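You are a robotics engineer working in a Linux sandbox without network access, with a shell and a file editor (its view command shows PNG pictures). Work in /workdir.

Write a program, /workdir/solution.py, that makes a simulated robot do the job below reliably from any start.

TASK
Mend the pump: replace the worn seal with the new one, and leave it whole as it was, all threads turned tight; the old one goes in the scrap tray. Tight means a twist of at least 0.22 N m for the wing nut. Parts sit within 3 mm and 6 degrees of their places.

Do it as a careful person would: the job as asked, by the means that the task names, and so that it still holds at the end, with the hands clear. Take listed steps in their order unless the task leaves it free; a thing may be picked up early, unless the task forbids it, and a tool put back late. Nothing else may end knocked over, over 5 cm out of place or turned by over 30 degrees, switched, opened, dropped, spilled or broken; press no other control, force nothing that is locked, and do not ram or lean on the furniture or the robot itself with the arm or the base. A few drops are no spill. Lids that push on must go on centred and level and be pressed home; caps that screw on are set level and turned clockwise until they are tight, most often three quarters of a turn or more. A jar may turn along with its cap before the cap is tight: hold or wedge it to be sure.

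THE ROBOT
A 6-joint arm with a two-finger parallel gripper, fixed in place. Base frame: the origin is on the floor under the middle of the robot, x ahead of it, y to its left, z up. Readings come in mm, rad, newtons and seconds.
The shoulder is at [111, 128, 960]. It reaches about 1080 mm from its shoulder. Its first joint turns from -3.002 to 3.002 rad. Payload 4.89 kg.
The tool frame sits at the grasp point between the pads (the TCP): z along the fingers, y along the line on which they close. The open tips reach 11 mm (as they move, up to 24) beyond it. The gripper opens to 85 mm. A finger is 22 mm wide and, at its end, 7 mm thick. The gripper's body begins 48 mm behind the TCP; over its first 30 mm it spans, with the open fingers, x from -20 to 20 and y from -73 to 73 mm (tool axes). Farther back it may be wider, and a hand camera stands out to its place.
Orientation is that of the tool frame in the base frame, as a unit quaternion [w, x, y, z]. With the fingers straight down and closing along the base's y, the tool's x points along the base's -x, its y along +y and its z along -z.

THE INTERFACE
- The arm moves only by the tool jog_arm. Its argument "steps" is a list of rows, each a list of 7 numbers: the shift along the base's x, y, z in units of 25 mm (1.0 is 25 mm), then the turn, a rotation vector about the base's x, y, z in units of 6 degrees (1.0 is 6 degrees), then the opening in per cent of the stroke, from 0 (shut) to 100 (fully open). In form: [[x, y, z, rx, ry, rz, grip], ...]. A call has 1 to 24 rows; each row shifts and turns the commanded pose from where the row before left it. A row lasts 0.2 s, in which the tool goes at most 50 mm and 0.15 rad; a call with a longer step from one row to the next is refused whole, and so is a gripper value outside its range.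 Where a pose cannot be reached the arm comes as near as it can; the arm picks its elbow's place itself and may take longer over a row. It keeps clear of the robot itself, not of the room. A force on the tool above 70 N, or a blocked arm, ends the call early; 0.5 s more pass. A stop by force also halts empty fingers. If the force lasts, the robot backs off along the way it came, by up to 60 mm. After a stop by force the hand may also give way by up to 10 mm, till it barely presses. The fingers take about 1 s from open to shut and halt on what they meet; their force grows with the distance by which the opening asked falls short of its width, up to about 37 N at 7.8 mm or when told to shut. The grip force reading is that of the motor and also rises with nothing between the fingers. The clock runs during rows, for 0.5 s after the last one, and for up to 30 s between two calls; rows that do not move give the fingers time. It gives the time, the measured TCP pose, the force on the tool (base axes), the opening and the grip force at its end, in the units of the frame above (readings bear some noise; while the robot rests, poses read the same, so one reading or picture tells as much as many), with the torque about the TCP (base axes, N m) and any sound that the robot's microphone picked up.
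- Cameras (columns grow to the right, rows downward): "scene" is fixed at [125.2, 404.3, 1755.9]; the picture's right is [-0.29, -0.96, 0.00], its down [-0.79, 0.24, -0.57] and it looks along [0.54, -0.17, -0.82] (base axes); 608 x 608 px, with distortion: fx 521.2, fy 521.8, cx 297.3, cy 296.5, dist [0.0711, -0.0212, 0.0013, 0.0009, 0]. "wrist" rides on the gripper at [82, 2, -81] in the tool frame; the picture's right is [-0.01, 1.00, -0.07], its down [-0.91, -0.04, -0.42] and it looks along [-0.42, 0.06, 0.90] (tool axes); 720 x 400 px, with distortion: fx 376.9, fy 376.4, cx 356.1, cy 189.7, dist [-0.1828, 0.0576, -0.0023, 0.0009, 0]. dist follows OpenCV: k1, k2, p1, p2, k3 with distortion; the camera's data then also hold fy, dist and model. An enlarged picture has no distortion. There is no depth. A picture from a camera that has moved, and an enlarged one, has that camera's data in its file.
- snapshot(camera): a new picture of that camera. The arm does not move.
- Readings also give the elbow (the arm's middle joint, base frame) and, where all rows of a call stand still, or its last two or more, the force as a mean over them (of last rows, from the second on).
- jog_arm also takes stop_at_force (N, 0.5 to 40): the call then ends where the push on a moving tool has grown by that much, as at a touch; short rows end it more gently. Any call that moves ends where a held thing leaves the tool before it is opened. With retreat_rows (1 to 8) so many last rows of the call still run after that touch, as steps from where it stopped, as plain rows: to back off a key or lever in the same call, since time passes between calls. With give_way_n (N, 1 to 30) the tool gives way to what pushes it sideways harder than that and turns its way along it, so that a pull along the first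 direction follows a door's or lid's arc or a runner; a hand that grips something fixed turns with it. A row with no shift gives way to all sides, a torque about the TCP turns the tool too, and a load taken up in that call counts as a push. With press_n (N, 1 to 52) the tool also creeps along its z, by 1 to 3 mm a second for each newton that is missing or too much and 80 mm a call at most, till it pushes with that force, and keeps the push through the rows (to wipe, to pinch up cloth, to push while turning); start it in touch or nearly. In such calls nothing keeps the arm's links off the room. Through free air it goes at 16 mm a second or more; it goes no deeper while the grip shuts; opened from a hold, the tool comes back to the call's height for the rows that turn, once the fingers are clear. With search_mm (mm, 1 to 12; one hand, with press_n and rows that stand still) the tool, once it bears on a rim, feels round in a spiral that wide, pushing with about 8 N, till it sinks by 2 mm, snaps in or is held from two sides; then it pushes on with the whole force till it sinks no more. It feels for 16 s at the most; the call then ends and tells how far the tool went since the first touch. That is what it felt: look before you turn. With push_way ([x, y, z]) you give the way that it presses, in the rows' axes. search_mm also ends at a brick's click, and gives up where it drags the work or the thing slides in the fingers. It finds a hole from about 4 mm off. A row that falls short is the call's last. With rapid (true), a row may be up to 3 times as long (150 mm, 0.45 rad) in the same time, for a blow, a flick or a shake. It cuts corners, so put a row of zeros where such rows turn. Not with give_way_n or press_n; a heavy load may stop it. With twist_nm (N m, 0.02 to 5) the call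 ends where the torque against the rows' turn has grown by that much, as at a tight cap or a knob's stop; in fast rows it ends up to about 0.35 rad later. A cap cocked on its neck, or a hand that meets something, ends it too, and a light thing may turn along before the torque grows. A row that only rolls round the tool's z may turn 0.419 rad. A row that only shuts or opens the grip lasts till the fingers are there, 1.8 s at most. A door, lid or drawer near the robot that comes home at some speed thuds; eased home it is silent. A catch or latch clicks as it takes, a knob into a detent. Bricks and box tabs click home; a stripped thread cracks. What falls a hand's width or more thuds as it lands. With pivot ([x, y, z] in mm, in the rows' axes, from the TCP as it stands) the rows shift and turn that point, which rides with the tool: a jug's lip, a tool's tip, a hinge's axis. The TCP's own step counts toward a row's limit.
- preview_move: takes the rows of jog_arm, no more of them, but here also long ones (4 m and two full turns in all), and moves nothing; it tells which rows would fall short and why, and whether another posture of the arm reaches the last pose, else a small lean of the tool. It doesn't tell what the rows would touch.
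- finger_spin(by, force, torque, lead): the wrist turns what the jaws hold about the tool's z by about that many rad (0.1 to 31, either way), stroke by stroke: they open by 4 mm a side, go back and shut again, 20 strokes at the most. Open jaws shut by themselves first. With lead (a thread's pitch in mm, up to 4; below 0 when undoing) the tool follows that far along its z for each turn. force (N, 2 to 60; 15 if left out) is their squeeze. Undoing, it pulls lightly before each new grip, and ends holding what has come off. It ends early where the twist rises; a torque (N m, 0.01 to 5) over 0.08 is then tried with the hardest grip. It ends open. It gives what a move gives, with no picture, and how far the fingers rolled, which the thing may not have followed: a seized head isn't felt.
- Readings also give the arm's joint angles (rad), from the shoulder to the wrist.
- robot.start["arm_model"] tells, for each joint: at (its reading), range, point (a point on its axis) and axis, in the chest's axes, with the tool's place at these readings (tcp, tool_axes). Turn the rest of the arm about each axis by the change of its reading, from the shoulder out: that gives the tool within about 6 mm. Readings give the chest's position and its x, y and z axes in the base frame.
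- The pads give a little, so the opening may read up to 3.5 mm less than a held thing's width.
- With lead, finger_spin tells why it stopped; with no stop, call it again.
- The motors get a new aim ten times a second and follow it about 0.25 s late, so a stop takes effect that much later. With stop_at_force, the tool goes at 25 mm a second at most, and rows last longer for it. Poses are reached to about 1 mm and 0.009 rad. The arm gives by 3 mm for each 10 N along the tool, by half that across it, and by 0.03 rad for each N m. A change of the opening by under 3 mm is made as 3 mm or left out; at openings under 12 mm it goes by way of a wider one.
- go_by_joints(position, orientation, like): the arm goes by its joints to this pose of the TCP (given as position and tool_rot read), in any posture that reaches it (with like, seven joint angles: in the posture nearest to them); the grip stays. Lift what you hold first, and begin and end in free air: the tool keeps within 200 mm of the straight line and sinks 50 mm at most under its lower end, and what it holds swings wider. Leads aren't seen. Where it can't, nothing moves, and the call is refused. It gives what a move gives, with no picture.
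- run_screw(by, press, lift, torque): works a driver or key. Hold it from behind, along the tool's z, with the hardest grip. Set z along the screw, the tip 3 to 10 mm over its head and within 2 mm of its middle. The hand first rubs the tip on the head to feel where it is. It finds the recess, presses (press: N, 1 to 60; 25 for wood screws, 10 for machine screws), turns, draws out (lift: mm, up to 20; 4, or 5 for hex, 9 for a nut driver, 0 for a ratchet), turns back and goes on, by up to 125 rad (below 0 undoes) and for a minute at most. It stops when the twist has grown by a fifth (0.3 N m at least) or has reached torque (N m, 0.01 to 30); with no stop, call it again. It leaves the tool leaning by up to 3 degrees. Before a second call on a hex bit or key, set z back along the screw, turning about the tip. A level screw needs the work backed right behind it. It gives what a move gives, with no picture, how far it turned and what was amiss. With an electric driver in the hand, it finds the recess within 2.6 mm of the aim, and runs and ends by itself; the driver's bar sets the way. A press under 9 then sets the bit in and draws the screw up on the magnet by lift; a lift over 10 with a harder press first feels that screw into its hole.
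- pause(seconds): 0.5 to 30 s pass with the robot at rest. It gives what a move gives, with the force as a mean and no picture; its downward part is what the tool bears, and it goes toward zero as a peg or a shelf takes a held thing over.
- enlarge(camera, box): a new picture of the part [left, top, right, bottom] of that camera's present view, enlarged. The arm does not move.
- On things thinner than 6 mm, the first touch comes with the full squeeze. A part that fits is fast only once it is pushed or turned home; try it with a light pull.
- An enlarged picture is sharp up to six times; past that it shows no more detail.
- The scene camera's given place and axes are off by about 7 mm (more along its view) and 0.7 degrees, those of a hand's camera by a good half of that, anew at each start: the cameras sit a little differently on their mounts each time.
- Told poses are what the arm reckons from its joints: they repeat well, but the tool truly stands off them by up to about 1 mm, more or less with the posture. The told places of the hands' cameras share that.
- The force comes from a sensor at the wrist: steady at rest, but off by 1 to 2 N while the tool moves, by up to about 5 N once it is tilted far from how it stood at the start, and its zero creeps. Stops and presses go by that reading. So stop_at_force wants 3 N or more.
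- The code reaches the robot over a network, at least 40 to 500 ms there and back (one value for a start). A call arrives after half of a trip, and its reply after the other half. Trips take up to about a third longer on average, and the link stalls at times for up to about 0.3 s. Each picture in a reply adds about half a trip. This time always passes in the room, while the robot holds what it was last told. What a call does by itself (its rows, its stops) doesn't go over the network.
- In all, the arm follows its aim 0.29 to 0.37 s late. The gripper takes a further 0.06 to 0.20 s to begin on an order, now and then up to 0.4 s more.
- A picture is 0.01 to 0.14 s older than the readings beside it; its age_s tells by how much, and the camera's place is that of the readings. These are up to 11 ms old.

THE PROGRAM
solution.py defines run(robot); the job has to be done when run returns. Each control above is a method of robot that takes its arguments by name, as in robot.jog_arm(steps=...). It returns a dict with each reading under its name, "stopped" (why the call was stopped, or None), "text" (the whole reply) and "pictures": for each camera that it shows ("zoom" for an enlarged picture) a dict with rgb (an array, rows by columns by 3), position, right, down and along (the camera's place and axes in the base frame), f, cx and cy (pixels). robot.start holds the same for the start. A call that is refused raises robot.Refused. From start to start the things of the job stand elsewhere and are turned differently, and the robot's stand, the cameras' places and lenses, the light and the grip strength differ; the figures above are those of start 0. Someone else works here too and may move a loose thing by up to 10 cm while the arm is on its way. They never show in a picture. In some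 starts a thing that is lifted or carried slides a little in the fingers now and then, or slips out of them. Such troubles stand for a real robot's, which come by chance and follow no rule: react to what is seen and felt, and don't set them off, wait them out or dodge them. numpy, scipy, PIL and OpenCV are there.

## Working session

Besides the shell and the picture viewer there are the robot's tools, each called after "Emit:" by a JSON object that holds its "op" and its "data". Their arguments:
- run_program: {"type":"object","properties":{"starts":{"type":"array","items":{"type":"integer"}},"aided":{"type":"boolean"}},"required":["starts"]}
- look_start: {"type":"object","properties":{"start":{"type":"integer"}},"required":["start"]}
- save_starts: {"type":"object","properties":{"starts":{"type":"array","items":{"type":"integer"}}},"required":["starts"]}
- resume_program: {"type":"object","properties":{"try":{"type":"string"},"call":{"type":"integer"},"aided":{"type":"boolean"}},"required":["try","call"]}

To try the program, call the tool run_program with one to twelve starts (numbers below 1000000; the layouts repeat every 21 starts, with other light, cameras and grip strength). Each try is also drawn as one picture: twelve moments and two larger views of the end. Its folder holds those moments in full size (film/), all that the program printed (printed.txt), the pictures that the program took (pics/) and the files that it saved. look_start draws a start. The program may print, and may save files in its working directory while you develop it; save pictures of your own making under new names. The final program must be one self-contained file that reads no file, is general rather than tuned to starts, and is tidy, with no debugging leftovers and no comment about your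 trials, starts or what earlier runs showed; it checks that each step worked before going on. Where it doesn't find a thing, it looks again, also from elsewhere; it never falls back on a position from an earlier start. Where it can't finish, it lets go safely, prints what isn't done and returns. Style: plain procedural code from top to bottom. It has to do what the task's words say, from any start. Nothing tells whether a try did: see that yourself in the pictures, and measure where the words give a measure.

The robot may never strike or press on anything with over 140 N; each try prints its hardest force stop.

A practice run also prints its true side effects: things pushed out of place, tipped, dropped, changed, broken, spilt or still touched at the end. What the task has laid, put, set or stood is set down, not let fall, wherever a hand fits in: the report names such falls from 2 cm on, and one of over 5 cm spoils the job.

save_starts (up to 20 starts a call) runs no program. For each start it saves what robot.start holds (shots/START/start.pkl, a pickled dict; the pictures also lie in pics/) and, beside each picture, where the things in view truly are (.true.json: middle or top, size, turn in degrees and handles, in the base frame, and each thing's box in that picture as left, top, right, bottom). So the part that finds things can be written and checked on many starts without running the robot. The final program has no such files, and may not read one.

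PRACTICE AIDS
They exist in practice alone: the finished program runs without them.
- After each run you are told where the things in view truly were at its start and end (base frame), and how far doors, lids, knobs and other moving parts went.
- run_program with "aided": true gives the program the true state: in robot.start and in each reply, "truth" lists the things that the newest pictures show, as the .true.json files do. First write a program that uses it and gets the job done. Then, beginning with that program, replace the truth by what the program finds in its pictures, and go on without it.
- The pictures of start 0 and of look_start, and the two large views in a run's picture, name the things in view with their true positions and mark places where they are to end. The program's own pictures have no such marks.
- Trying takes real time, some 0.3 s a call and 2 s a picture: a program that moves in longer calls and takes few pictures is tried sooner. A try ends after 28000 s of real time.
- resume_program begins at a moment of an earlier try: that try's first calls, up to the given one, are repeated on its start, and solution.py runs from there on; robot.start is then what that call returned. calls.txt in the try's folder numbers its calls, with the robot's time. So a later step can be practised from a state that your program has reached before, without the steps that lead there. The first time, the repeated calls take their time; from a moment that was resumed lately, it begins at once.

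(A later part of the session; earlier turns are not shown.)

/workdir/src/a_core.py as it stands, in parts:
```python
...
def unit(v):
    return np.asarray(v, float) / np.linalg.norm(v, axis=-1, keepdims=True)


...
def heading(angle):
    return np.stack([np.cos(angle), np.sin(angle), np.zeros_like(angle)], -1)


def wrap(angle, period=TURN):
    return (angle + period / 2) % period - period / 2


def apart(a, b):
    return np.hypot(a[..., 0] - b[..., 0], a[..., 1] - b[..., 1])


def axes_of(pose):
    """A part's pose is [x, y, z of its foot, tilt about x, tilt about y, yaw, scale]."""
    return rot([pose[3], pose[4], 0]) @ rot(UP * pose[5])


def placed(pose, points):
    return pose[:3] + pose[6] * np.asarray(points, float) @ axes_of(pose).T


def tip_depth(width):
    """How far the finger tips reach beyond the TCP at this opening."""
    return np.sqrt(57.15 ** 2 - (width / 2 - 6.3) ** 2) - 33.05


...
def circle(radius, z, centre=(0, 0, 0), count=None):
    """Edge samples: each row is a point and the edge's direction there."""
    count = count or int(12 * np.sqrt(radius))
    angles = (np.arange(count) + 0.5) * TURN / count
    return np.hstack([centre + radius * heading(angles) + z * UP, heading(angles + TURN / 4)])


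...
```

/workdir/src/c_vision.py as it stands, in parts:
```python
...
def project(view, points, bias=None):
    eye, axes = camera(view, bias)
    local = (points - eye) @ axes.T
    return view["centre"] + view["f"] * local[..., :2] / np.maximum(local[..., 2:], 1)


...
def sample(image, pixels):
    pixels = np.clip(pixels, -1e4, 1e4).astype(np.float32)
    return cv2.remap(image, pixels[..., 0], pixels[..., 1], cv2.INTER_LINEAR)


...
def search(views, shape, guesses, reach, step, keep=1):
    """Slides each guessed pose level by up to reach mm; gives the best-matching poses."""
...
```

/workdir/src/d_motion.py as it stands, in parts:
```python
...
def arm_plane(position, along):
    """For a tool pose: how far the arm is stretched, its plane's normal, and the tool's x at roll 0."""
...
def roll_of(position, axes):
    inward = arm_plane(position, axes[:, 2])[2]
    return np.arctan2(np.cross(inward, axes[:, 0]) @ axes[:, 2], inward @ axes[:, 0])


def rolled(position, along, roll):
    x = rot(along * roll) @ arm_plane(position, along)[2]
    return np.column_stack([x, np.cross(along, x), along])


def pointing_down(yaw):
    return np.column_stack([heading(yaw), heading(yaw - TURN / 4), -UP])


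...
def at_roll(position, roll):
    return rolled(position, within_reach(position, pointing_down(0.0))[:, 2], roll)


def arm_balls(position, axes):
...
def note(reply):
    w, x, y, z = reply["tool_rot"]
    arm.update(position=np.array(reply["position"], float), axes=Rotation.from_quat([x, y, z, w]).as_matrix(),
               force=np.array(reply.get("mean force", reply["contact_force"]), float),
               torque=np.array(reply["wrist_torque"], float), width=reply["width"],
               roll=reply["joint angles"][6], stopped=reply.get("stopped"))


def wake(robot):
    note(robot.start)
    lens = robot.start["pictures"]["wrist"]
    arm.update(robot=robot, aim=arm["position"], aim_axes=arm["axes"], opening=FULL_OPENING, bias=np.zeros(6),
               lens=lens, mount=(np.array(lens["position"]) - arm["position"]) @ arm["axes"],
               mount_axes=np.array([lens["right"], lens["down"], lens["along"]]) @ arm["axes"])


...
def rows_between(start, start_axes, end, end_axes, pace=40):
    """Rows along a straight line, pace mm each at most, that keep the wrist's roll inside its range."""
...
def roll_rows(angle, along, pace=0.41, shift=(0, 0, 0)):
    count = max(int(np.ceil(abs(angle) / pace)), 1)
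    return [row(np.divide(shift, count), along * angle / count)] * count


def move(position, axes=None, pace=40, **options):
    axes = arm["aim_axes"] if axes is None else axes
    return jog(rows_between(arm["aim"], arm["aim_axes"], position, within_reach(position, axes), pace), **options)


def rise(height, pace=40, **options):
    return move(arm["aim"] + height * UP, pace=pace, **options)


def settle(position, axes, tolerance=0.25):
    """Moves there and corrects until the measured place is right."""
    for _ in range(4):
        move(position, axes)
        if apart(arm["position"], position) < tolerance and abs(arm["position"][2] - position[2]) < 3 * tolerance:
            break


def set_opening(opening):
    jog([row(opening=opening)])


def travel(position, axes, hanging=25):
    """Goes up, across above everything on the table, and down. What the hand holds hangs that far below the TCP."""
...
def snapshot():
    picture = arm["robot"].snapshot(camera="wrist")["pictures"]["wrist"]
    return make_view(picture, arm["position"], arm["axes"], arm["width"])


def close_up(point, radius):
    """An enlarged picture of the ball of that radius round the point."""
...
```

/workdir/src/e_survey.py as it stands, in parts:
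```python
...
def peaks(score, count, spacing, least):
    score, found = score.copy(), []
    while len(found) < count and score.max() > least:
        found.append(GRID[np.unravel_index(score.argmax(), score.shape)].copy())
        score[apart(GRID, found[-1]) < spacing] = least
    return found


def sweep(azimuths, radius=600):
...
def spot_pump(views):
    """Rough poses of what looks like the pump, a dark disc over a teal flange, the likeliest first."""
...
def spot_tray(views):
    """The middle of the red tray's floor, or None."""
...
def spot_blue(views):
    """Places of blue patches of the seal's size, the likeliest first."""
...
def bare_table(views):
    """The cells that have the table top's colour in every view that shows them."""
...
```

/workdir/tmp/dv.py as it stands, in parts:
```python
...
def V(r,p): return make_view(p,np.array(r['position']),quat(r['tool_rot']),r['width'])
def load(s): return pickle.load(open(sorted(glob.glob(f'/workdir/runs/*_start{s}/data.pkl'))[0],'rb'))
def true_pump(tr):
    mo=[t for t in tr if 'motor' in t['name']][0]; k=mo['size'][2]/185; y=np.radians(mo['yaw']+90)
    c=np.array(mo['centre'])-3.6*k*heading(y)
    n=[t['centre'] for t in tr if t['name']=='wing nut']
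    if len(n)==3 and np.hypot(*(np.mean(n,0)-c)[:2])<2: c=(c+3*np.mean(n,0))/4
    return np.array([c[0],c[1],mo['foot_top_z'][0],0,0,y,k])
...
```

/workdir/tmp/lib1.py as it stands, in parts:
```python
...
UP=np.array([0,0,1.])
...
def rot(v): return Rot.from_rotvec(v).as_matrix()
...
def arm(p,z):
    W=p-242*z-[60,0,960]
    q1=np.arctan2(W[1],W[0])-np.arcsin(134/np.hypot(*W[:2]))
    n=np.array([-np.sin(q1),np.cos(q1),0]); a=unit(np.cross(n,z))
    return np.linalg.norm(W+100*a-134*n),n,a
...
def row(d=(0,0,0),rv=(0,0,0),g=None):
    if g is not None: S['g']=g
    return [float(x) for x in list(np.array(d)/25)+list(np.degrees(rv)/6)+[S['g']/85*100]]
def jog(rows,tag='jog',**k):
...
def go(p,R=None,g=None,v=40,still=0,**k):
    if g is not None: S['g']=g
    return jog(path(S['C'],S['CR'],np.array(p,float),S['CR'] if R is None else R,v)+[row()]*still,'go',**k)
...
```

View /workdir/tmp/m.png

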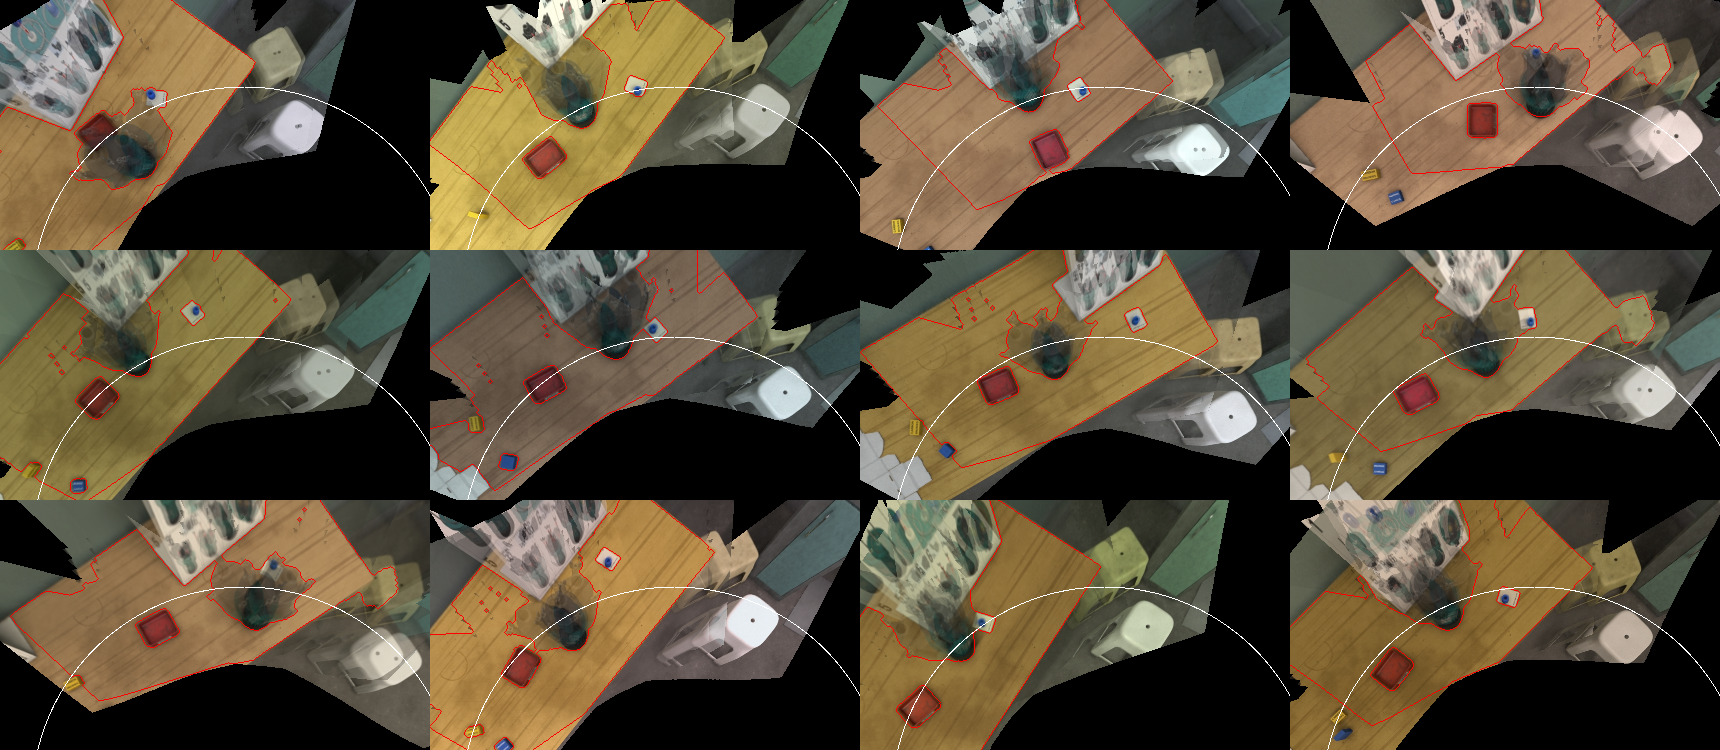

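```bash
cd /workdir && cat > src/f_find.py <<'E'

# ---------------------------------------------------------------- finding the work

def new_part(name, shape, pose, width, tips, radius, height):
    """width is where the fingers grip it, tips how far above its foot they end."""
    scale = pose[6]
    work["parts"][name] = {"name": name, "shape": shape, "pose": pose, "width": width * scale, "tips": tips * scale,
                           "radius": radius * scale, "height": height * scale, "place": "pump"}


def seat_of(kind, offset=(0, 0, 0)):
    """The pose of a part that is home on the pump."""
    return np.append(placed(work["pump"], offset + SEAT[kind] * UP), work["pump"][3:])


def turned(pose, angle):
    return pose + angle * (np.arange(7) == 5)


def raised(pose, height):
    return pose + height * (np.arange(7) == 2)


def circle_pump(pose):
    """Looks at the pump from all round. Gives the views and the pose that each suggests, or None if it is not there."""
    views, poses = [], []
    for roll, offset in ((0, (60, 0, -105)), (-2.6, (10, 0, -60)), (-1.3, (5, 20, -55)), (0, (0, -20, -50)),
                         (1.3, (15, 10, -60)), (2.6, (5, -10, -50))):
        position = placed(pose, INLET_TOP * UP) + rolled(pose[:3], -UP, 0) @ offset
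        move(position, at_roll(position, roll))
        views.append(close_up(placed(pose, 160 * UP), 90))
        seen = search(views[-1:], WHOLE_PUMP, [pose], 24, 1.2)[0]
        if support(views[-1:], WHOLE_PUMP, fit(views[-1:], WHOLE_PUMP, seen, [9, 9, 15, 0, 0, 0, 0], 3), 0.5) < 0.55:
            return None
        poses.append(seen)
    return views, poses


def calibrate(views, poses):
    """Solves for the pump's pose and for how the camera really sits on the hand."""
    equations, values = [np.diag([0.01, 0.01, 0.02, 0.2, 0.2, 0.2])], [np.zeros(6)]
    for view, pose in zip(views, poses):
        ray = unit(placed(pose, 190 * UP) - view["eye"])
        across = np.eye(3) - np.outer(ray, ray)
        equations.append(np.hstack([across, -across @ view["axes"].T]))
        values.append(across @ (pose - poses[0])[:3])
    solution = np.linalg.lstsq(np.vstack(equations), np.concatenate(values), rcond=None)[0]
    bias, trials = arm["bias"] + np.append(solution[3:], np.zeros(3)), []
    for change in (-0.03, 0, 0.03):
        arm["bias"] = bias
        pose = poses[0] + [*(solution[:3] - 190 * change * UP), 0, 0, 0, change]
        pose = fit(views, WHOLE_PUMP, pose, [1, 1, 3, 0, 0, 0, 0.01], 2, [1, 1, 1, 0.001, 0.001, 0.001])
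        pose = fit(views, WHOLE_PUMP, pose, [5, 5, 5, 0, 0, 0, 0.05], 0.8, [4, 4, 4, 0.008, 0.008, 0.008])
        trials.append((support(views, WHOLE_PUMP, pose), pose, arm["bias"]))
    match, pose, arm["bias"] = max(trials, key=lambda trial: trial[0])
    return pose if match > 0.6 else None


def pump_yaw(views, pose):
    """The yaw at which three nut hubs match, and of its three repeats the one with the spout right."""
    hubs = {"edges": np.vstack([circle(r, SEAT["nut"] + 12, stud) for stud in STUDS for r in (7.35, 3.35)]), "solids": []}
    pose = search(views, hubs, [turned(pose, a) for a in np.arange(0, TURN / 3, 0.02)], 0, 1.2)[0]
    pose[5] = fit(views, hubs, pose, [0.3, 0.3, 1, 0, 0, 0.05, 0], 1.5)[5]
    spout = np.array([[(x, y, 155) for x in (-58, -64, -70, -76) for y in (-8, 0, 8)]])
    choices = [turned(pose, i * TURN / 3) for i in range(3)]
    colour = [np.mean([np.ptp(sample(view["tone"], project(view, placed(choice, spout))), axis=2) for view in views])
              for choice in choices]
    return choices[int(np.argmin(colour))]


def touch_inlet(pose):
    """The height of the casing's inlet, felt with the shut finger tips."""
    axes = at_roll(placed(pose, (INLET_TOP + 40) * UP), 1.5)
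    position = placed(pose, INLET_TOP * UP) + 19 * pose[6] * axes[:, 1] - tip_depth(0) * axes[:, 2]
    arm["opening"] = 0
    move(position + 25 * UP, axes)
    set_opening(0)
    if move(position - 15 * UP, axes, pace=2, stop_at_force=4):
        raise RuntimeError("the pump was not felt where it was seen")
    rise(2)
    rise(-4, pace=0.5, stop_at_force=3)
    height = arm["position"][2] + tip_depth(0) * arm["axes"][2, 2]
    rise(40)
    return height


def measure_pump(rough):
    """Measures the pump closely and notes its parts. False if it is not at the rough pose."""
    arm["bias"] = np.zeros(6)
    circled = circle_pump(rough)
    pose = calibrate(*circled) if circled else None
    if pose is None:
        arm["bias"] = np.zeros(6)
        return False
    views = circled[0]
    pose = pump_yaw(views, pose)
    error = touch_inlet(pose) - placed(pose, INLET_TOP * UP)[2]
    arm["bias"][:3] -= error * arm["mount_axes"][:, 2]
    pose = fit(views, WHOLE_PUMP, raised(pose, error), [5, 5, 0, 0, 0, 0, 0], 1, [4, 4, 4, 0.008, 0.008, 0.008])
    work.update(pump=pose, table=pose[2], top=placed(pose, INLET_TOP * UP)[2], parts={})
    for number, stud in enumerate(STUDS):
        guesses = [turned(raised(seat_of("nut", stud), z), a) for a in np.arange(18) * np.pi / 18 for z in (0.5, 2.5)]
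        nut = fit(views, NUT, search(views, NUT, guesses, 0, 1)[0], [0.3, 0.3, 2, 0, 0, 0.2, 0], 1.5)
        new_part(f"nut {number + 1}", NUT, nut, 14.7, 2.2, 18, 21)
        work["parts"][f"nut {number + 1}"]["stud"] = stud
    new_part("casing", CASING, seat_of("casing"), 41.7, 62, 82, 83)
    new_part("impeller", IMPELLER, seat_of("impeller"), 24.9, 11, 43, 21)
    new_part("spring", SPRING, seat_of("spring"), 27.1, 2.5, 14, 14.3)
    new_part("worn seal", SEAL, seat_of("seal"), 28.8, 2.5, 15, 14.3)
    new_part("new seal", SEAL, seat_of("seal"), 28.8, 2.5, 15, 14.3)
    return True


def find_work():
    """Finds the pump, the scrap tray, the new seal and the bare table, looking from new places until all are found."""
    views = []
    for radius, shift in ((600, 0), (680, 0.18), (520, -0.18), (640, -0.3)):
        arm["opening"] = FULL_OPENING
        move(np.append(arm["aim"][:2], max(arm["aim"][2], SHOULDER[2] + 90)))
        views = sweep(np.arange(-0.65, 1.2, 0.36) + shift, radius)
        if "pump" not in work and not any(measure_pump(rough) for rough in spot_pump(views)[:1]):
            continue
        work.update(bare=bare_table(views), tray=spot_tray(views))
        blue = spot_blue(views)
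        if blue and work["tray"] is not None:
            seal = work["parts"]["new seal"]
            seal["pose"][:3], seal["place"] = blue[0] + (work["table"] + 2) * UP, "table"
            return
    raise RuntimeError("the pump, the scrap tray or the new seal was not found")


def check_pump(view, shape):
    """Corrects the pump's pose from a fresh view, since it may have been nudged."""
    pose = search([view], shape, [work["pump"]], 8, 0.8)[0]
    pose = fit([view], shape, pose, [2, 2, 0, 0, 0, 0.03, 0], 1.2)
    if support([view], shape, pose) > 0.4:
        work["pump"] = pose

E
cat > src/g_handle.py <<'E'

# ---------------------------------------------------------------- handling parts

def obstacles(but):
    """Upright cylinders (x, y, radius, top) round the pump and the parts on the table."""
    pump = work["pump"]
    pieces = [((0, 0, 121), 71), ((52, 0, 105), 36), ((0, 0, 176), 52), ((0, 0, INLET_TOP), 21), ((-65, 0, 166), 21)]
    pieces += [(stud + 199 * UP, 18) for stud in STUDS]
    found = [(*placed(pump, top), radius * pump[6]) for top, radius in pieces]
    found += [(*(part["pose"][:3] + part["height"] * UP), part["radius"]) for part in work["parts"].values()
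              if part["place"] == "table" and part is not but]
    return np.array(found)


def awkwardness(position, axes, part):
    """A cost for a hand pose by the table: infinite if it is out of reach or touches something."""
    stretch, normal, _ = arm_plane(position, axes[:, 2])
    roll = roll_of(position, axes)
    if stretch > REACH or abs(roll) > ROLL_LIMIT:
        return np.inf
    centres, radii = arm_balls(position, axes)
    things = obstacles(part)
    beside, over = apart(centres[:, None], things) - things[:, 3], centres[:, None, 2] - things[:, 2]
    room = (np.hypot(beside.clip(0), over.clip(0)).min(1) - radii).min()
    room = min(room, (centres[:, 2] - radii - work["table"])[radii > 21].min())
    if room < 2:
        return np.inf
    inward = max(axes[:, 2] @ np.cross(UP, normal), 0)
    return 4 * max(25 - room, 0) + 5 * abs(roll) + 60 * np.arccos(min(-axes[2, 2], 1)) + 300 * inward


def hand_for(part, pose):
    """The hand pose that puts the held part at this pose."""
    offset, axes = part["hold"]
    hand = axes_of(pose) @ axes.T
    return pose[:3] - hand @ offset, hand


def pose_from(foot, axes, scale):
    lean = np.cross(UP, axes[:, 2])
    tilt = lean * np.arctan2(np.linalg.norm(lean), axes[2, 2]) / max(np.linalg.norm(lean), 1e-9)
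    level = rot(-tilt) @ axes
    return np.array([*foot, *tilt[:2], np.arctan2(level[1, 0], level[0, 0]), scale])


def held_pose(part):
    offset, axes = part["hold"]
    return pose_from(arm["position"] + arm["axes"] @ offset, arm["axes"] @ axes, part["pose"][6])


def note_hold(part, pose):
    part["hold"] = (pose[:3] - arm["position"]) @ arm["axes"], arm["axes"].T @ axes_of(pose)
    part["place"] = "hand"


def holding(part):
    return part["width"] - 7 < arm["width"] < part["width"] + 4


def picture_of(part, pose, margin):
    return close_up(pose[:3] + 0.6 * part["height"] * axes_of(pose)[:, 2], part["radius"] + margin)


def look_in_hand(part):
    """Measures how the part sits in the fingers. False if it is gone or cannot be made out."""
    if not holding(part):
        return False
    pose, shape = held_pose(part), part["shape"]
    view = picture_of(part, pose, 7)
    if shape is SEAL:
        squash = min((arm["width"] + 0.5) / part["width"], 1)
        shape = {"edges": shape["edges"] * [1, squash, 1, 1, squash, 1], "solids": shape["solids"]}
    pose = fit([view], shape, search([view], shape, [pose], 1.5, 0.3)[0], [0.3, 0.3, 0.05, 0.01, 0.01, 0.1, 0], 0.8)
    if support([view], shape, pose) < 0.45:
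        return False
    note_hold(part, pose)
    return True


def close_on(part):
    """Shuts the fingers on the part, which centres itself between them."""
    set_opening(0)
    pose = part["pose"].copy()
    pose[:3] -= arm["axes"][:, 1] * ((pose[:3] - arm["position"]) @ arm["axes"][:, 1])
    if part["shape"] is SEAL or part["shape"] is SPRING:
        pose[5] = np.arctan2(arm["axes"][1, 1], arm["axes"][0, 1]) + TURN / 4
    if not holding(part):
        return False
    note_hold(part, pose)
    look_in_hand(part)
    return True


def open_width(part):
    return part["width"] + (17 if part["shape"] is NUT else 14)


def grip_at(part, axes):
    """The hand pose with these axes that grips the part; a leaning hand keeps its lower corner as high."""
    lean = np.hypot(*axes[:2, 2])
    tips = part["pose"][:3] + (part["tips"] + 11 * abs(axes[2, 0])) * UP + 4 * lean * axes[:, 2] * [1, 1, 0]
    return tips - tip_depth(part["width"]) * axes[:, 2], axes


def grip_on_table(part):
    """The best hand pose for a part on the table: upright if that can be reached, else leaning."""
    pose = part["pose"]
    ring = part["shape"] is SEAL or part["shape"] is SPRING
    yaws = pose[5] + np.arange(0, TURN, TURN / 72 if ring else np.pi)
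    for leans in ([0], np.arange(-1.15, 1.16, 0.05)):
        grips = [grip_at(part, pointing_down(yaw) @ rot([0, lean, 0])) for yaw in yaws for lean in leans]
        costs = [awkwardness(*grip, part) for grip in grips]
        if np.isfinite(min(costs)):
            return grips[int(np.argmin(costs))]
    raise RuntimeError(f"the {part['name']} cannot be reached")


def recognise(part, views, reach):
    """Looks for the part standing within reach of where it is thought to be."""
    shape, pose = part["shape"], part["pose"]
    yaws = [0]
    if shape is NUT:
        yaws = np.arange(-6, 6) * np.pi / 12
    found = search(views[-1:], shape, [turned(pose, yaw) for yaw in yaws], reach, 0.8)[0]
    found = fit(views, shape, found, [2, 2, 0.5 * (len(views) > 1), 0, 0, 0.2, 0.01], 1.5)
    if support(views[-1:], shape, found) < 0.5:
        return False
    part["pose"] = found
    return True


def pick_up(part):
    """Takes a part from the table, looking from above it and once more just before the fingers shut."""
    for _ in range(4):
        position, axes = grip_on_table(part)
        arm["opening"] = max(open_width(part), 45)
        travel(position + 50 * UP, axes)
        views = [picture_of(part, part["pose"], 16)]
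        if not recognise(part, views, 14):
            raise RuntimeError(f"the {part['name']} was not found")
        position, axes = grip_on_table(part)
        arm["opening"] = open_width(part)
        move(position + (part["height"] - part["tips"] + 4) * UP, axes)
        if move(position, axes, pace=5, stop_at_force=8):
            views.append(picture_of(part, part["pose"], 7))
            if recognise(part, views, 3):
                settle(*grip_at(part, axes), 0.5)
                if close_on(part):
                    rise(20, pace=10)
                    return
                set_opening(open_width(part))
        rise(50)
    raise RuntimeError(f"the {part['name']} could not be picked up")


def free_spot(part):
    """A pose on the bare table for the held part, near the pump, with room for the part and the arm."""
    room = ndimage.distance_transform_edt(work["bare"]) * CELL
    room = np.minimum(room, apart(GRID, work["tray"]) - 80)
    for other in work["parts"].values():
        if other["place"] == "table":
            room = np.minimum(room, apart(GRID, other["pose"]) - other["radius"])
    room -= part["radius"]
    cost = apart(GRID, work["pump"]) - 4 * np.minimum(room, 45)
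    usable = (room > 22) & (apart(GRID, work["pump"]) > 140) & (np.abs(apart(GRID, SHOULDER) - 665) < 200)
    best = np.inf, None
    for place in peaks(np.where(usable, -cost, -1e4), 40, 28, -1e4):
        place_cost = cost[apart(GRID, place) < 1][0]
        if place_cost > best[0]:
            break
        for yaw in np.arange(0, TURN, TURN / 24):
            pose = np.array([*place[:2], work["table"], 0, 0, yaw, part["pose"][6]])
            best = min(best, (place_cost + 2 * awkwardness(*hand_for(part, pose), part), pose), key=lambda b: b[0])
    if best[1] is None:
        raise RuntimeError(f"there is no room to put the {part['name']} down")
    return best[1]


def carry(part, pose):
    travel(*hand_for(part, pose), hanging=part["hold"][0][2])


def set_down(part, pose):
    """Stands the held part at this pose, feeling for the surface before letting go."""
    carry(part, raised(pose, 25))
    look_in_hand(part)
    move(*hand_for(part, raised(pose, 5)), pace=10)
    if move(*hand_for(part, raised(pose, -6)), pace=1.5, stop_at_force=4.5):
        raise RuntimeError(f"no surface was felt under the {part['name']}")
    part["pose"] = held_pose(part) * [1, 1, 0, 0, 0, 1, 1] + raised(np.zeros(7), pose[2])
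    set_opening(open_width(part))
    part["place"] = "table"
    rise(35, pace=20)


def park(part):
    set_down(part, free_spot(part))

E
cat > src/h_job.py <<'E'

# ---------------------------------------------------------------- the wing nuts

def nut_grip(nut, roll):
    """The hand pose on a nut's hub at this roll of the wrist."""
    hub = nut["pose"][:3] + 6 * UP
    along = at_roll(hub + 26 * UP, 0)[:, 2]
    position = hub - (tip_depth(nut["width"]) + nut["tips"] - 6 + 6 * np.hypot(*along[:2])) * along
    return position, rolled(position, along, roll)


def take_new_grip(nut, roll):
    """Lets the nut go, rolls the wrist above its wings and comes down round it again."""
    above = arm["aim"] + 25 * UP
    axes = at_roll(above, arm["roll"])
    jog([row(opening=open_width(nut))] + rows_between(arm["aim"], arm["aim_axes"], above, axes)
        + roll_rows(roll - arm["roll"], axes[:, 2]))
    weightless = arm["force"][2]
    move(*nut_grip(nut, roll), pace=12)
    return weightless


def comes_off(unloaded):
    """A light pull tells a free nut from one that is on its thread."""
    start = arm["position"][2]
    jog([row(4 * UP), row(), row()])
    return arm["force"][2] - unloaded > -2.5 and arm["position"][2] - start > 2


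def unscrew(nut):
    position, axes = nut_grip(nut, 0)
    wings = heading(nut["pose"][5]) @ axes
    roll = min(np.arctan2(wings[1], wings[0]) % np.pi, ROLL_LIMIT)
    arm["opening"] = open_width(nut)
    travel(position + 40 * UP, at_roll(position + 40 * UP, roll))
    unloaded = arm["force"][2]
    move(*nut_grip(nut, roll), pace=12)
    for stroke in range(12):
        jog([row(opening=0)] + roll_rows(-ROLL_LIMIT - arm["roll"], arm["aim_axes"][:, 2]))
        nut["pose"][2] += PITCH * (roll + ROLL_LIMIT) / (2 * ROLL_LIMIT)
        if nut["pose"][2] > seat_of("nut")[2] + 4.5 and comes_off(unloaded):
            nut["hold"] = np.array([0, 0, tip_depth(nut["width"]) + nut["tips"]]), np.diag([1.0, -1, -1])
            nut["place"] = "hand"
            rise(12, pace=4)
            look_in_hand(nut)
            return
        roll = ROLL_LIMIT
        unloaded = take_new_grip(nut, roll)
    raise RuntimeError(f"{nut['name']} does not come off")


PITCH = 1.0


def remove_nut(name):
    nut = work["parts"][name]
    unscrew(nut)
    park(nut)


# ---------------------------------------------------------------- the parts on the shaft

def shaft_axes():
    """Hand axes over the pump that keep the fingers between the studs and the wrist near mid-roll."""
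    top = placed(work["pump"], INLET_TOP * UP)
    return min((pointing_down(work["pump"][5] + a) for a in (0, np.pi)), key=lambda axes: abs(roll_of(top, axes)))


def lift_off(part, kind):
    arm["opening"] = max(open_width(part), 60)
    travel(placed(work["pump"], INLET_TOP * UP) + 45 * UP, shaft_axes())
    check_pump(close_up(placed(work["pump"], 145 * UP), 85), WHOLE_PUMP if kind == "casing" else OPEN_PUMP)
    part["pose"] = seat_of(kind)
    views = [picture_of(part, part["pose"], 7)]
    recognise(part, views, 2)
    arm["opening"] = open_width(part)
    position, axes = grip_at(part, shaft_axes())
    move(position + 22 * UP, axes)
    move(position, axes, pace=5, stop_at_force=8)
    views.append(picture_of(part, part["pose"], 7))
    recognise(part, views, 2)
    settle(*grip_at(part, axes), 0.4)
    if not close_on(part):
        raise RuntimeError(f"the {part['name']} could not be gripped")
    clear = placed(work["pump"], (STUD_TOP if kind == "casing" else SHAFT_TOP) * UP)[2] + 4
    rise(clear - part["pose"][2], pace=5)


def remove_part(name):
    part = work["parts"][name]
    lift_off(part, name)
    park(part)


def scrap_seal(name):
    seal = work["parts"][name]
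    lift_off(seal, "seal")
    position = work["tray"] + 230 * UP
    travel(position, at_roll(position, 0))
    work["tray"] = spot_tray([snapshot()])
    poses = [np.array([*work["tray"], 0, 0, yaw, seal["pose"][6]]) for yaw in np.arange(0, TURN, TURN / 24)]
    set_down(seal, min(poses, key=lambda pose: awkwardness(*hand_for(seal, pose), seal)))
    seal["place"] = "tray"


def bring_near(name):
    part = work["parts"][name]
    if grip_on_table(part)[1][2, 2] > -0.9999:
        pick_up(part)
        park(part)


STEPS = [("find the work", find_work), ("bring the new seal within reach", bring_near, "new seal")]
STEPS += [(f"take off nut {n}", remove_nut, f"nut {n}") for n in (1, 2, 3)]
STEPS += [(f"take off the {name}", remove_part, name) for name in ("casing", "impeller", "spring")]
STEPS += [("put the worn seal in the scrap tray", scrap_seal, "worn seal")]
E
cat > src/z_dev.py <<'E'

# ================================================================ DEV HARNESS
import pickle, time, sys, traceback, os, inspect
np.set_printoptions(precision=2,suppress=True,linewidth=220)
DEV={'n':0,'t0':time.time(),'truth':[],'clock':0,'k':0}
def log(*a):
    with open('log.txt','a') as f: print('%4d %4.0f'%(DEV['n'],DEV['clock']),*a,file=f)
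def _who():
    return '<'.join([f.function for f in inspect.stack(0)[2:9] if f.function not in ('call','jog','<lambda>','run','_w','<listcomp>','<genexpr>')][:3])
class Spy:
    def __init__(s,r): s.r=r; s.start=r.start; s.Refused=r.Refused
    def __getattr__(s,name):
        def call(**k):
            r=getattr(s.r,name)(**k); DEV['n']+=1; DEV['clock']=r.get('clock',DEV['clock'])
            if r.get('truth'): DEV['truth']=r['truth']
            if 'position' in r:
                SK=('clock','position','tool_rot','contact_force','wrist_torque','width','grasp_force','joint angles','elbow','chest','mean force','joints allow')
                q=r['tool_rot']; R=Rotation.from_quat([q[1],q[2],q[3],q[0]]).as_matrix()
                log(_who(),np.array(r['position']),'ln %.1f rl %.2f'%(np.degrees(np.arccos(min(1,-R[2,2]))),r['joint angles'][6]),'F',r.get('mean force',r['contact_force']),'T',r['wrist_torque'],'w',r['width'],' '.join(l[:150] for l in r['text'].split('\n') if not l.startswith(SK)))
            return r
        return call
_mv=make_view
def make_view(picture,position,axes,width):
    v=_mv(picture,position,axes,width); v['n']=DEV['n']; os.makedirs('v',exist_ok=True)
    pickle.dump((dict(picture,rgb=None),position,axes,width,arm['bias'].copy(),DEV['truth']),open('v/%03d.pkl'%DEV['n'],'wb')); return v
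_sup=support
def support(views,shape,pose,tolerance=0.25):
    s=_sup(views,shape,pose,tolerance); name=[k for k,v in globals().items() if v is shape and k.isupper()] or ['SEAL']
    log('  SEE',_who(),name[0],[v['n'] for v in views],pose[:3],np.degrees(pose[3:6]),'k %.3f sup %.2f'%(pose[6],s))
    with open('sees.pkl','ab') as f: pickle.dump((views[-1]['n'],name[0],shape,pose.copy(),s),f)
    return s
def checkpoint(i):
    pickle.dump((i,DEV['n'],{k:v for k,v in arm.items() if k!='robot'},work),open('ck%02d.pkl'%i,'wb'))
    log('=== CHECKPOINT',i,'call',DEV['n'],'rt %.0f'%(time.time()-DEV['t0']),STEPS[i][0] if i<len(STEPS) else 'end')
def restore(robot):
    import glob
    best=None
    for f in sorted(glob.glob('/workdir/runs/*/ck*.pkl'),reverse=True):
        c=pickle.load(open(f,'rb'))
        if np.linalg.norm(c[2]['position']-robot.start['position'])<0.35 and abs(c[2]['roll']-robot.start['joint angles'][6])<0.01: best=c; break
    i,DEV['n'],a,w=best; arm.update(a,robot=robot); work.update(w); note(robot.start); log('restored',f)
    for p in work['parts'].values(): p['shape']=globals()[[x for x in p['name'].upper().split() if x in globals()][0]]
    return i
def run(robot):
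    robot=Spy(robot); first=0
    if 'arm_model' in robot.start and robot.start['clock']<1: wake(robot)
    else: first=restore(robot)
    try:
        for i in range(first,len(STEPS)):
            if i>first: checkpoint(i)
            STEPS[i][1](*STEPS[i][2:])
            if i==0: log('pump',work['pump'],'bias',arm['bias'][:3],np.degrees(arm['bias'][3:]),'tray',work['tray'],[p['pose'] for p in work['parts'].values()])
        checkpoint(len(STEPS)); print('ALL DONE')
    except Exception:
        log(traceback.format_exc()); print(traceback.format_exc()[-500:])
E
cat > tmp/t7.py <<'E'
exec(open('/workdir/tmp/dv.py').read())
for s in range(21):
    tr=json.load(open(f'shots/{s}/pics/000_scene.true.json'))['things']; p=true_pump(tr)
    work.update(pump=p,table=p[2],parts={}); se=[t for t in tr if t['name']=='new seal'][0]
    q=p.copy(); q[:3]=*se['centre'][:2],p[2]+2; new_part('new seal',SEAL,q,28.8,2.5,15,14.3); part=work['parts']['new seal']
    t0=time.time()
    try:
        P,R=grip_on_table(part); n=arm_plane(P,R[:,2])[1]
        print(s,'r %.0f d %.0f lean %.0f side %.0f roll %.2f cost %.0f'%(apart(q,SHOULDER),apart(p,q),np.degrees(np.arccos(-R[2,2])),np.degrees(np.arcsin(R[:,2]@n)),roll_of(P,R),awkwardness(P,R,part)-5*abs(roll_of(P,R))-60*np.arccos(-R[2,2])),'%.1fs'%(time.time()-t0))
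    except RuntimeError as e: print(s,e)
for s in range(12):
    D=load(s); t=true_pump(D['start']['truth']); arm['bias']=np.zeros(6)
    r=spot_pump([V(*x) for x in D['survey'][1:]])[0]; vs=[V(*x) for x in D['cal']]
    ps=[search([v],WHOLE_PUMP,[r],24,1.2)[0] for v in vs]
    su=[support([v],WHOLE_PUMP,fit([v],WHOLE_PUMP,q,[9,9,15,0,0,0,0],3),0.5) for v,q in zip(vs,ps)]
    p=calibrate(vs,ps); t0=time.time(); p=pump_yaw(vs,p)
    print(s,np.array(su),(p-t)[:3],'yaw %.1f k %.3f sup %.2f'%(np.degrees(wrap(p[5]-t[5])),p[6]-t[6],support(vs,WHOLE_PUMP,p)),'%.1fs'%(time.time()-t0))
E
python3 tmp/t7.py
```

```text
0 r 895 d 272 lean 0 side 0 roll -0.00 cost 0 0.0s
1 r 842 d 240 lean 0 side 0 roll -0.00 cost 0 0.0s
2 r 832 d 217 lean 0 side 0 roll 0.01 cost 0 0.0s
3 r 978 d 197 lean 60 side 60 roll 1.68 cost 0 0.6s
4 r 967 d 309 lean 11 side -0 roll 0.01 cost 0 0.7s
5 r 879 d 158 lean 0 side 0 roll 0.09 cost 4 0.0s
6 r 916 d 364 lean 0 side 0 roll -0.04 cost 0 0.0s
7 r 903 d 238 lean 0 side 0 roll -0.01 cost 0 0.0s
8 r 938 d 212 lean 6 side 2 roll -0.29 cost 0 0.7s
9 r 977 d 321 lean 14 side -0 roll 0.03 cost 0 0.6s
10 r 855 d 127 lean 0 side 0 roll -1.41 cost 50 0.0s
11 r 804 d 237 lean 0 side 0 roll -0.02 cost 0 0.0s
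12 r 835 d 184 lean 0 side 0 roll 0.04 cost 0 0.0s
13 r 1041 d 364 lean 32 side -1 roll 0.04 cost 0 0.5s
14 r 865 d 248 lean 0 side 0 roll -0.00 cost 0 0.0s
15 r 949 d 218 lean 9 side 7 roll -0.94 cost 42 0.7s
16 r 939 d 353 lean 6 side -0 roll 0.02 cost 0 0.8s
17 r 1057 d 237 lean 54 side 40 roll 2.50 cost -0 0.5s
18 r 908 d 219 lean 0 side 0 roll 0.01 cost 0 0.0s
19 r 842 d 235 lean 0 side 0 roll -0.03 cost 0 0.0s
20 r 871 d 375 lean 0 side 0 roll 0.03 cost 0 0.0s
0 [0.83 0.78 0.78 0.82 0.8  0.88] [-0.39 -0.25  4.98] yaw -0.5 k 0.001 sup 0.86 1.7s
1 [0.85 0.8  0.78 0.78 0.86 0.82] [ 0.07 -0.25  5.81] yaw 0.2 k -0.002 sup 0.83 1.8s
2 [0.77 0.85 0.81 0.84 0.81 0.87] [0.24 0.47 8.69] yaw 0.3 k -0.005 sup 0.80 1.8s
3 [0.82 0.81 0.78 0.82 0.83 0.83] [-1.22 -0.44 -2.26] yaw -0.3 k -0.002 sup 0.83 1.8s
4 [0.86 0.79 0.77 0.81 0.81 0.8 ] [ 0.36 -0.07 -3.66] yaw -0.2 k -0.001 sup 0.82 1.8s
5 [0.83 0.86 0.79 0.79 0.76 0.89] [ 0.05 -0.18 -2.04] yaw 0.3 k -0.002 sup 0.84 1.9s
6 [0.78 0.69 0.75 0.56 0.78 0.8 ] [-0.45  0.75  0.9 ] yaw -0.1 k -0.002 sup 0.82 1.8s
7 [0.76 0.78 0.79 0.75 0.75 0.77] [ 0.1  -0.08  3.58] yaw 0.1 k -0.000 sup 0.79 1.8s
8 [0.81 0.72 0.8  0.79 0.79 0.84] [0.11 0.19 6.58] yaw -0.1 k -0.008 sup 0.82 1.8s
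9 [0.81 0.86 0.82 0.86 0.82 0.83] [ 0.05 -0.4  -1.49] yaw 0.5 k -0.003 sup 0.86 1.8s
10 [0.72 0.71 0.78 0.83 0.78 0.8 ] [-0.14 -0.3  -8.19] yaw 0.3 k 0.005 sup 0.80 1.7s
11 [0.85 0.87 0.82 0.83 0.83 0.87] [0.42 0.51 0.34] yaw -0.1 k 0.001 sup 0.85 1.7s
```

```bash
cd /workdir && sed -i 's/, 3), 0.5) < 0.55:/, 3), 0.5) < 0.42:/' src/f_find.py && cat > build.sh <<'E'
cd /workdir; cat src/[a-y]_*.py src/z_dev.py $@ > solution.py; python3 -c "import ast;ast.parse(open('solution.py').read())"; python3 -m pyflakes solution.py 2>/dev/null | grep -v redefinition
E
sh build.sh
```

```text
(no output)
```

Emit:
{"op": "run_program", "data": {"starts": [0,3,4,10], "aided": true}}

```text
start 0: the program ran to its end; ended at 448 s after 208 calls; force stops 0; side effects: none; picture: runs/012_start0/film.png
truly, at the start (base frame, mm): pool pump motor middle [609.0, 415.0, 838.0], turned -69.0 degrees; new seal middle [874.0, 371.0, 752.0], turned 120.0 degrees; brass impeller middle [605.0, 414.0, 911.0], turned -69.0 degrees; pump casing middle [600.0, 412.0, 910.0], turned -69.0 degrees; wing nut middle [664.0, 436.0, 935.0], turned -69.0 degrees; wing nut middle [557.0, 454.0, 936.0], turned 61.0 degrees; wing nut middle [595.0, 352.0, 935.0], turned -69.0 degrees; tray top [722.0, 578.0, 746.0], turned -50.0 degrees
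truly, at the end (base frame, mm): pool pump motor middle [609.0, 415.0, 838.0], turned -69.0 degrees; brass impeller middle [797.0, 232.0, 753.0], turned -90.0 degrees; pump casing middle [452.0, 696.0, 785.0], turned -45.0 degrees; wing nut middle [456.0, 473.0, 753.0], turned 7.0 degrees; wing nut middle [475.0, 553.0, 753.0], turned -158.0 degrees; worn seal middle [724.0, 583.0, 753.0], turned -60.0 degrees; tray top [722.0, 578.0, 746.0], turned -50.0 degrees; scrap tray middle [722.0, 578.0, 754.0], turned -50.0 degrees; pump leaflet middle [968.0, 676.0, 875.0], turned -29.0 degrees
truly, parts that move: white mailer right inner wall turns from 90 (shut) to 0 (open) degrees: 0 at the start, 0 to 0 on the way, 0 at the end
ALL DONE

start 3: the program ran to its end; ended at 431 s after 230 calls; force stops 0; side effects: none; picture: runs/012_start3/film.png
truly, at the start (base frame, mm): pool pump motor middle [845.0, -21.0, 823.0], turned -45.0 degrees; new seal middle [1038.0, -3.0, 741.0], turned 116.0 degrees; pump casing middle [838.0, -27.0, 893.0], turned -45.0 degrees; wing nut middle [885.0, 19.0, 916.0], turned -45.0 degrees; wing nut middle [784.0, -8.0, 916.0], turned -45.0 degrees; wing nut middle [858.0, -81.0, 916.0], turned -45.0 degrees; tray top [771.0, 205.0, 735.0], turned 0.0 degrees
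truly, at the end (base frame, mm): pool pump motor middle [845.0, -21.0, 823.0], turned -45.0 degrees; new seal middle [727.0, 65.0, 739.0], turned -32.0 degrees; seal spring middle [897.0, -208.0, 738.0], turned -120.0 degrees; brass impeller middle [623.0, 322.0, 742.0], turned -73.0 degrees; pump casing middle [816.0, 408.0, 773.0], turned -76.0 degrees; wing nut middle [910.0, 164.0, 742.0], turned -23.0 degrees; wing nut middle [669.0, 113.0, 742.0], turned -23.0 degrees; wing nut middle [639.0, 185.0, 742.0], turned -38.0 degrees; worn seal middle [773.0, 208.0, 742.0], turned -91.0 degrees; tray top [771.0, 205.0, 735.0], turned 0.0 degrees; scrap tray middle [771.0, 205.0, 743.0], turned 0.0 degrees; seal card middle [1026.0, 0.0, 732.0], turned -49.0 degrees; pump leaflet middle [1135.0, 199.0, 863.0], turned -55.0 degrees
ALL DONE

start 4: the program ran to its end; ended at 428 s after 232 calls; force stops 0; side effects: none; picture: runs/012_start4/film.png
truly, at the start (base frame, mm): pool pump motor middle [805.0, 427.0, 824.0], turned -72.0 degrees; new seal middle [1007.0, 195.0, 750.0], turned -42.0 degrees; pump casing middle [797.0, 424.0, 886.0], turned -72.0 degrees; wing nut middle [852.0, 442.0, 907.0], turned -72.0 degrees; wing nut middle [762.0, 462.0, 908.0], turned -35.0 degrees; wing nut middle [790.0, 373.0, 908.0], turned -41.0 degrees; tray top [658.0, 577.0, 746.0], turned -44.0 degrees
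truly, at the end (base frame, mm): pool pump motor middle [805.0, 427.0, 824.0], turned -72.0 degrees; new seal middle [733.0, 304.0, 748.0], turned -30.0 degrees; seal spring middle [667.0, 272.0, 748.0], turned -60.0 degrees; brass impeller middle [575.0, 372.0, 751.0], turned -60.0 degrees; pump casing middle [844.0, 156.0, 779.0], turned -90.0 degrees; wing nut middle [660.0, 424.0, 751.0], turned 6.0 degrees; wing nut middle [827.0, 288.0, 751.0], turned 55.0 degrees; wing nut middle [671.0, 348.0, 751.0], turned 51.0 degrees; worn seal middle [665.0, 580.0, 752.0], turned -60.0 degrees; tray top [658.0, 577.0, 746.0], turned -44.0 degrees; scrap tray middle [658.0, 577.0, 754.0], turned -44.0 degrees
ALL DONE

start 10: the program ran to its end; ended at 452 s after 230 calls; force stops 0; side effects: none; picture: runs/012_start10/film.png
truly, at the start (base frame, mm): pool pump motor middle [667.0, 576.0, 832.0], turned -23.0 degrees; new seal middle [761.0, 490.0, 755.0], turned -151.0 degrees; pump casing middle [663.0, 568.0, 897.0], turned -23.0 degrees; wing nut middle [687.0, 625.0, 920.0], turned -130.0 degrees; wing nut middle [610.0, 566.0, 919.0], turned -23.0 degrees; wing nut middle [699.0, 529.0, 919.0], turned -152.0 degrees; tray top [428.0, 731.0, 750.0], turned -48.0 degrees
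truly, at the end (base frame, mm): pool pump motor middle [666.0, 576.0, 832.0], turned -23.0 degrees; new seal middle [761.0, 490.0, 755.0], turned -151.0 degrees; seal spring middle [564.0, 700.0, 753.0], turned -45.0 degrees; brass impeller middle [564.0, 409.0, 756.0], turned -60.0 degrees; pump casing middle [748.0, 323.0, 785.0], turned -75.0 degrees; wing nut middle [541.0, 509.0, 756.0], turned 9.0 degrees; wing nut middle [528.0, 607.0, 756.0], turned -4.0 degrees; wing nut middle [664.0, 432.0, 756.0], turned -128.0 degrees; worn seal middle [432.0, 736.0, 757.0], turned -31.0 degrees; tray top [428.0, 731.0, 750.0], turned -48.0 degrees; scrap tray middle [428.0, 731.0, 759.0], turned -48.0 degrees; carbon brush box middle [192.0, 937.0, 756.0], turned -33.0 degrees; bearing box middle [80.0, 749.0, 755.0], turned -58.0 degrees; seal card middle [767.0, 484.0, 747.0], turned -17.0 degrees
ALL DONE
```

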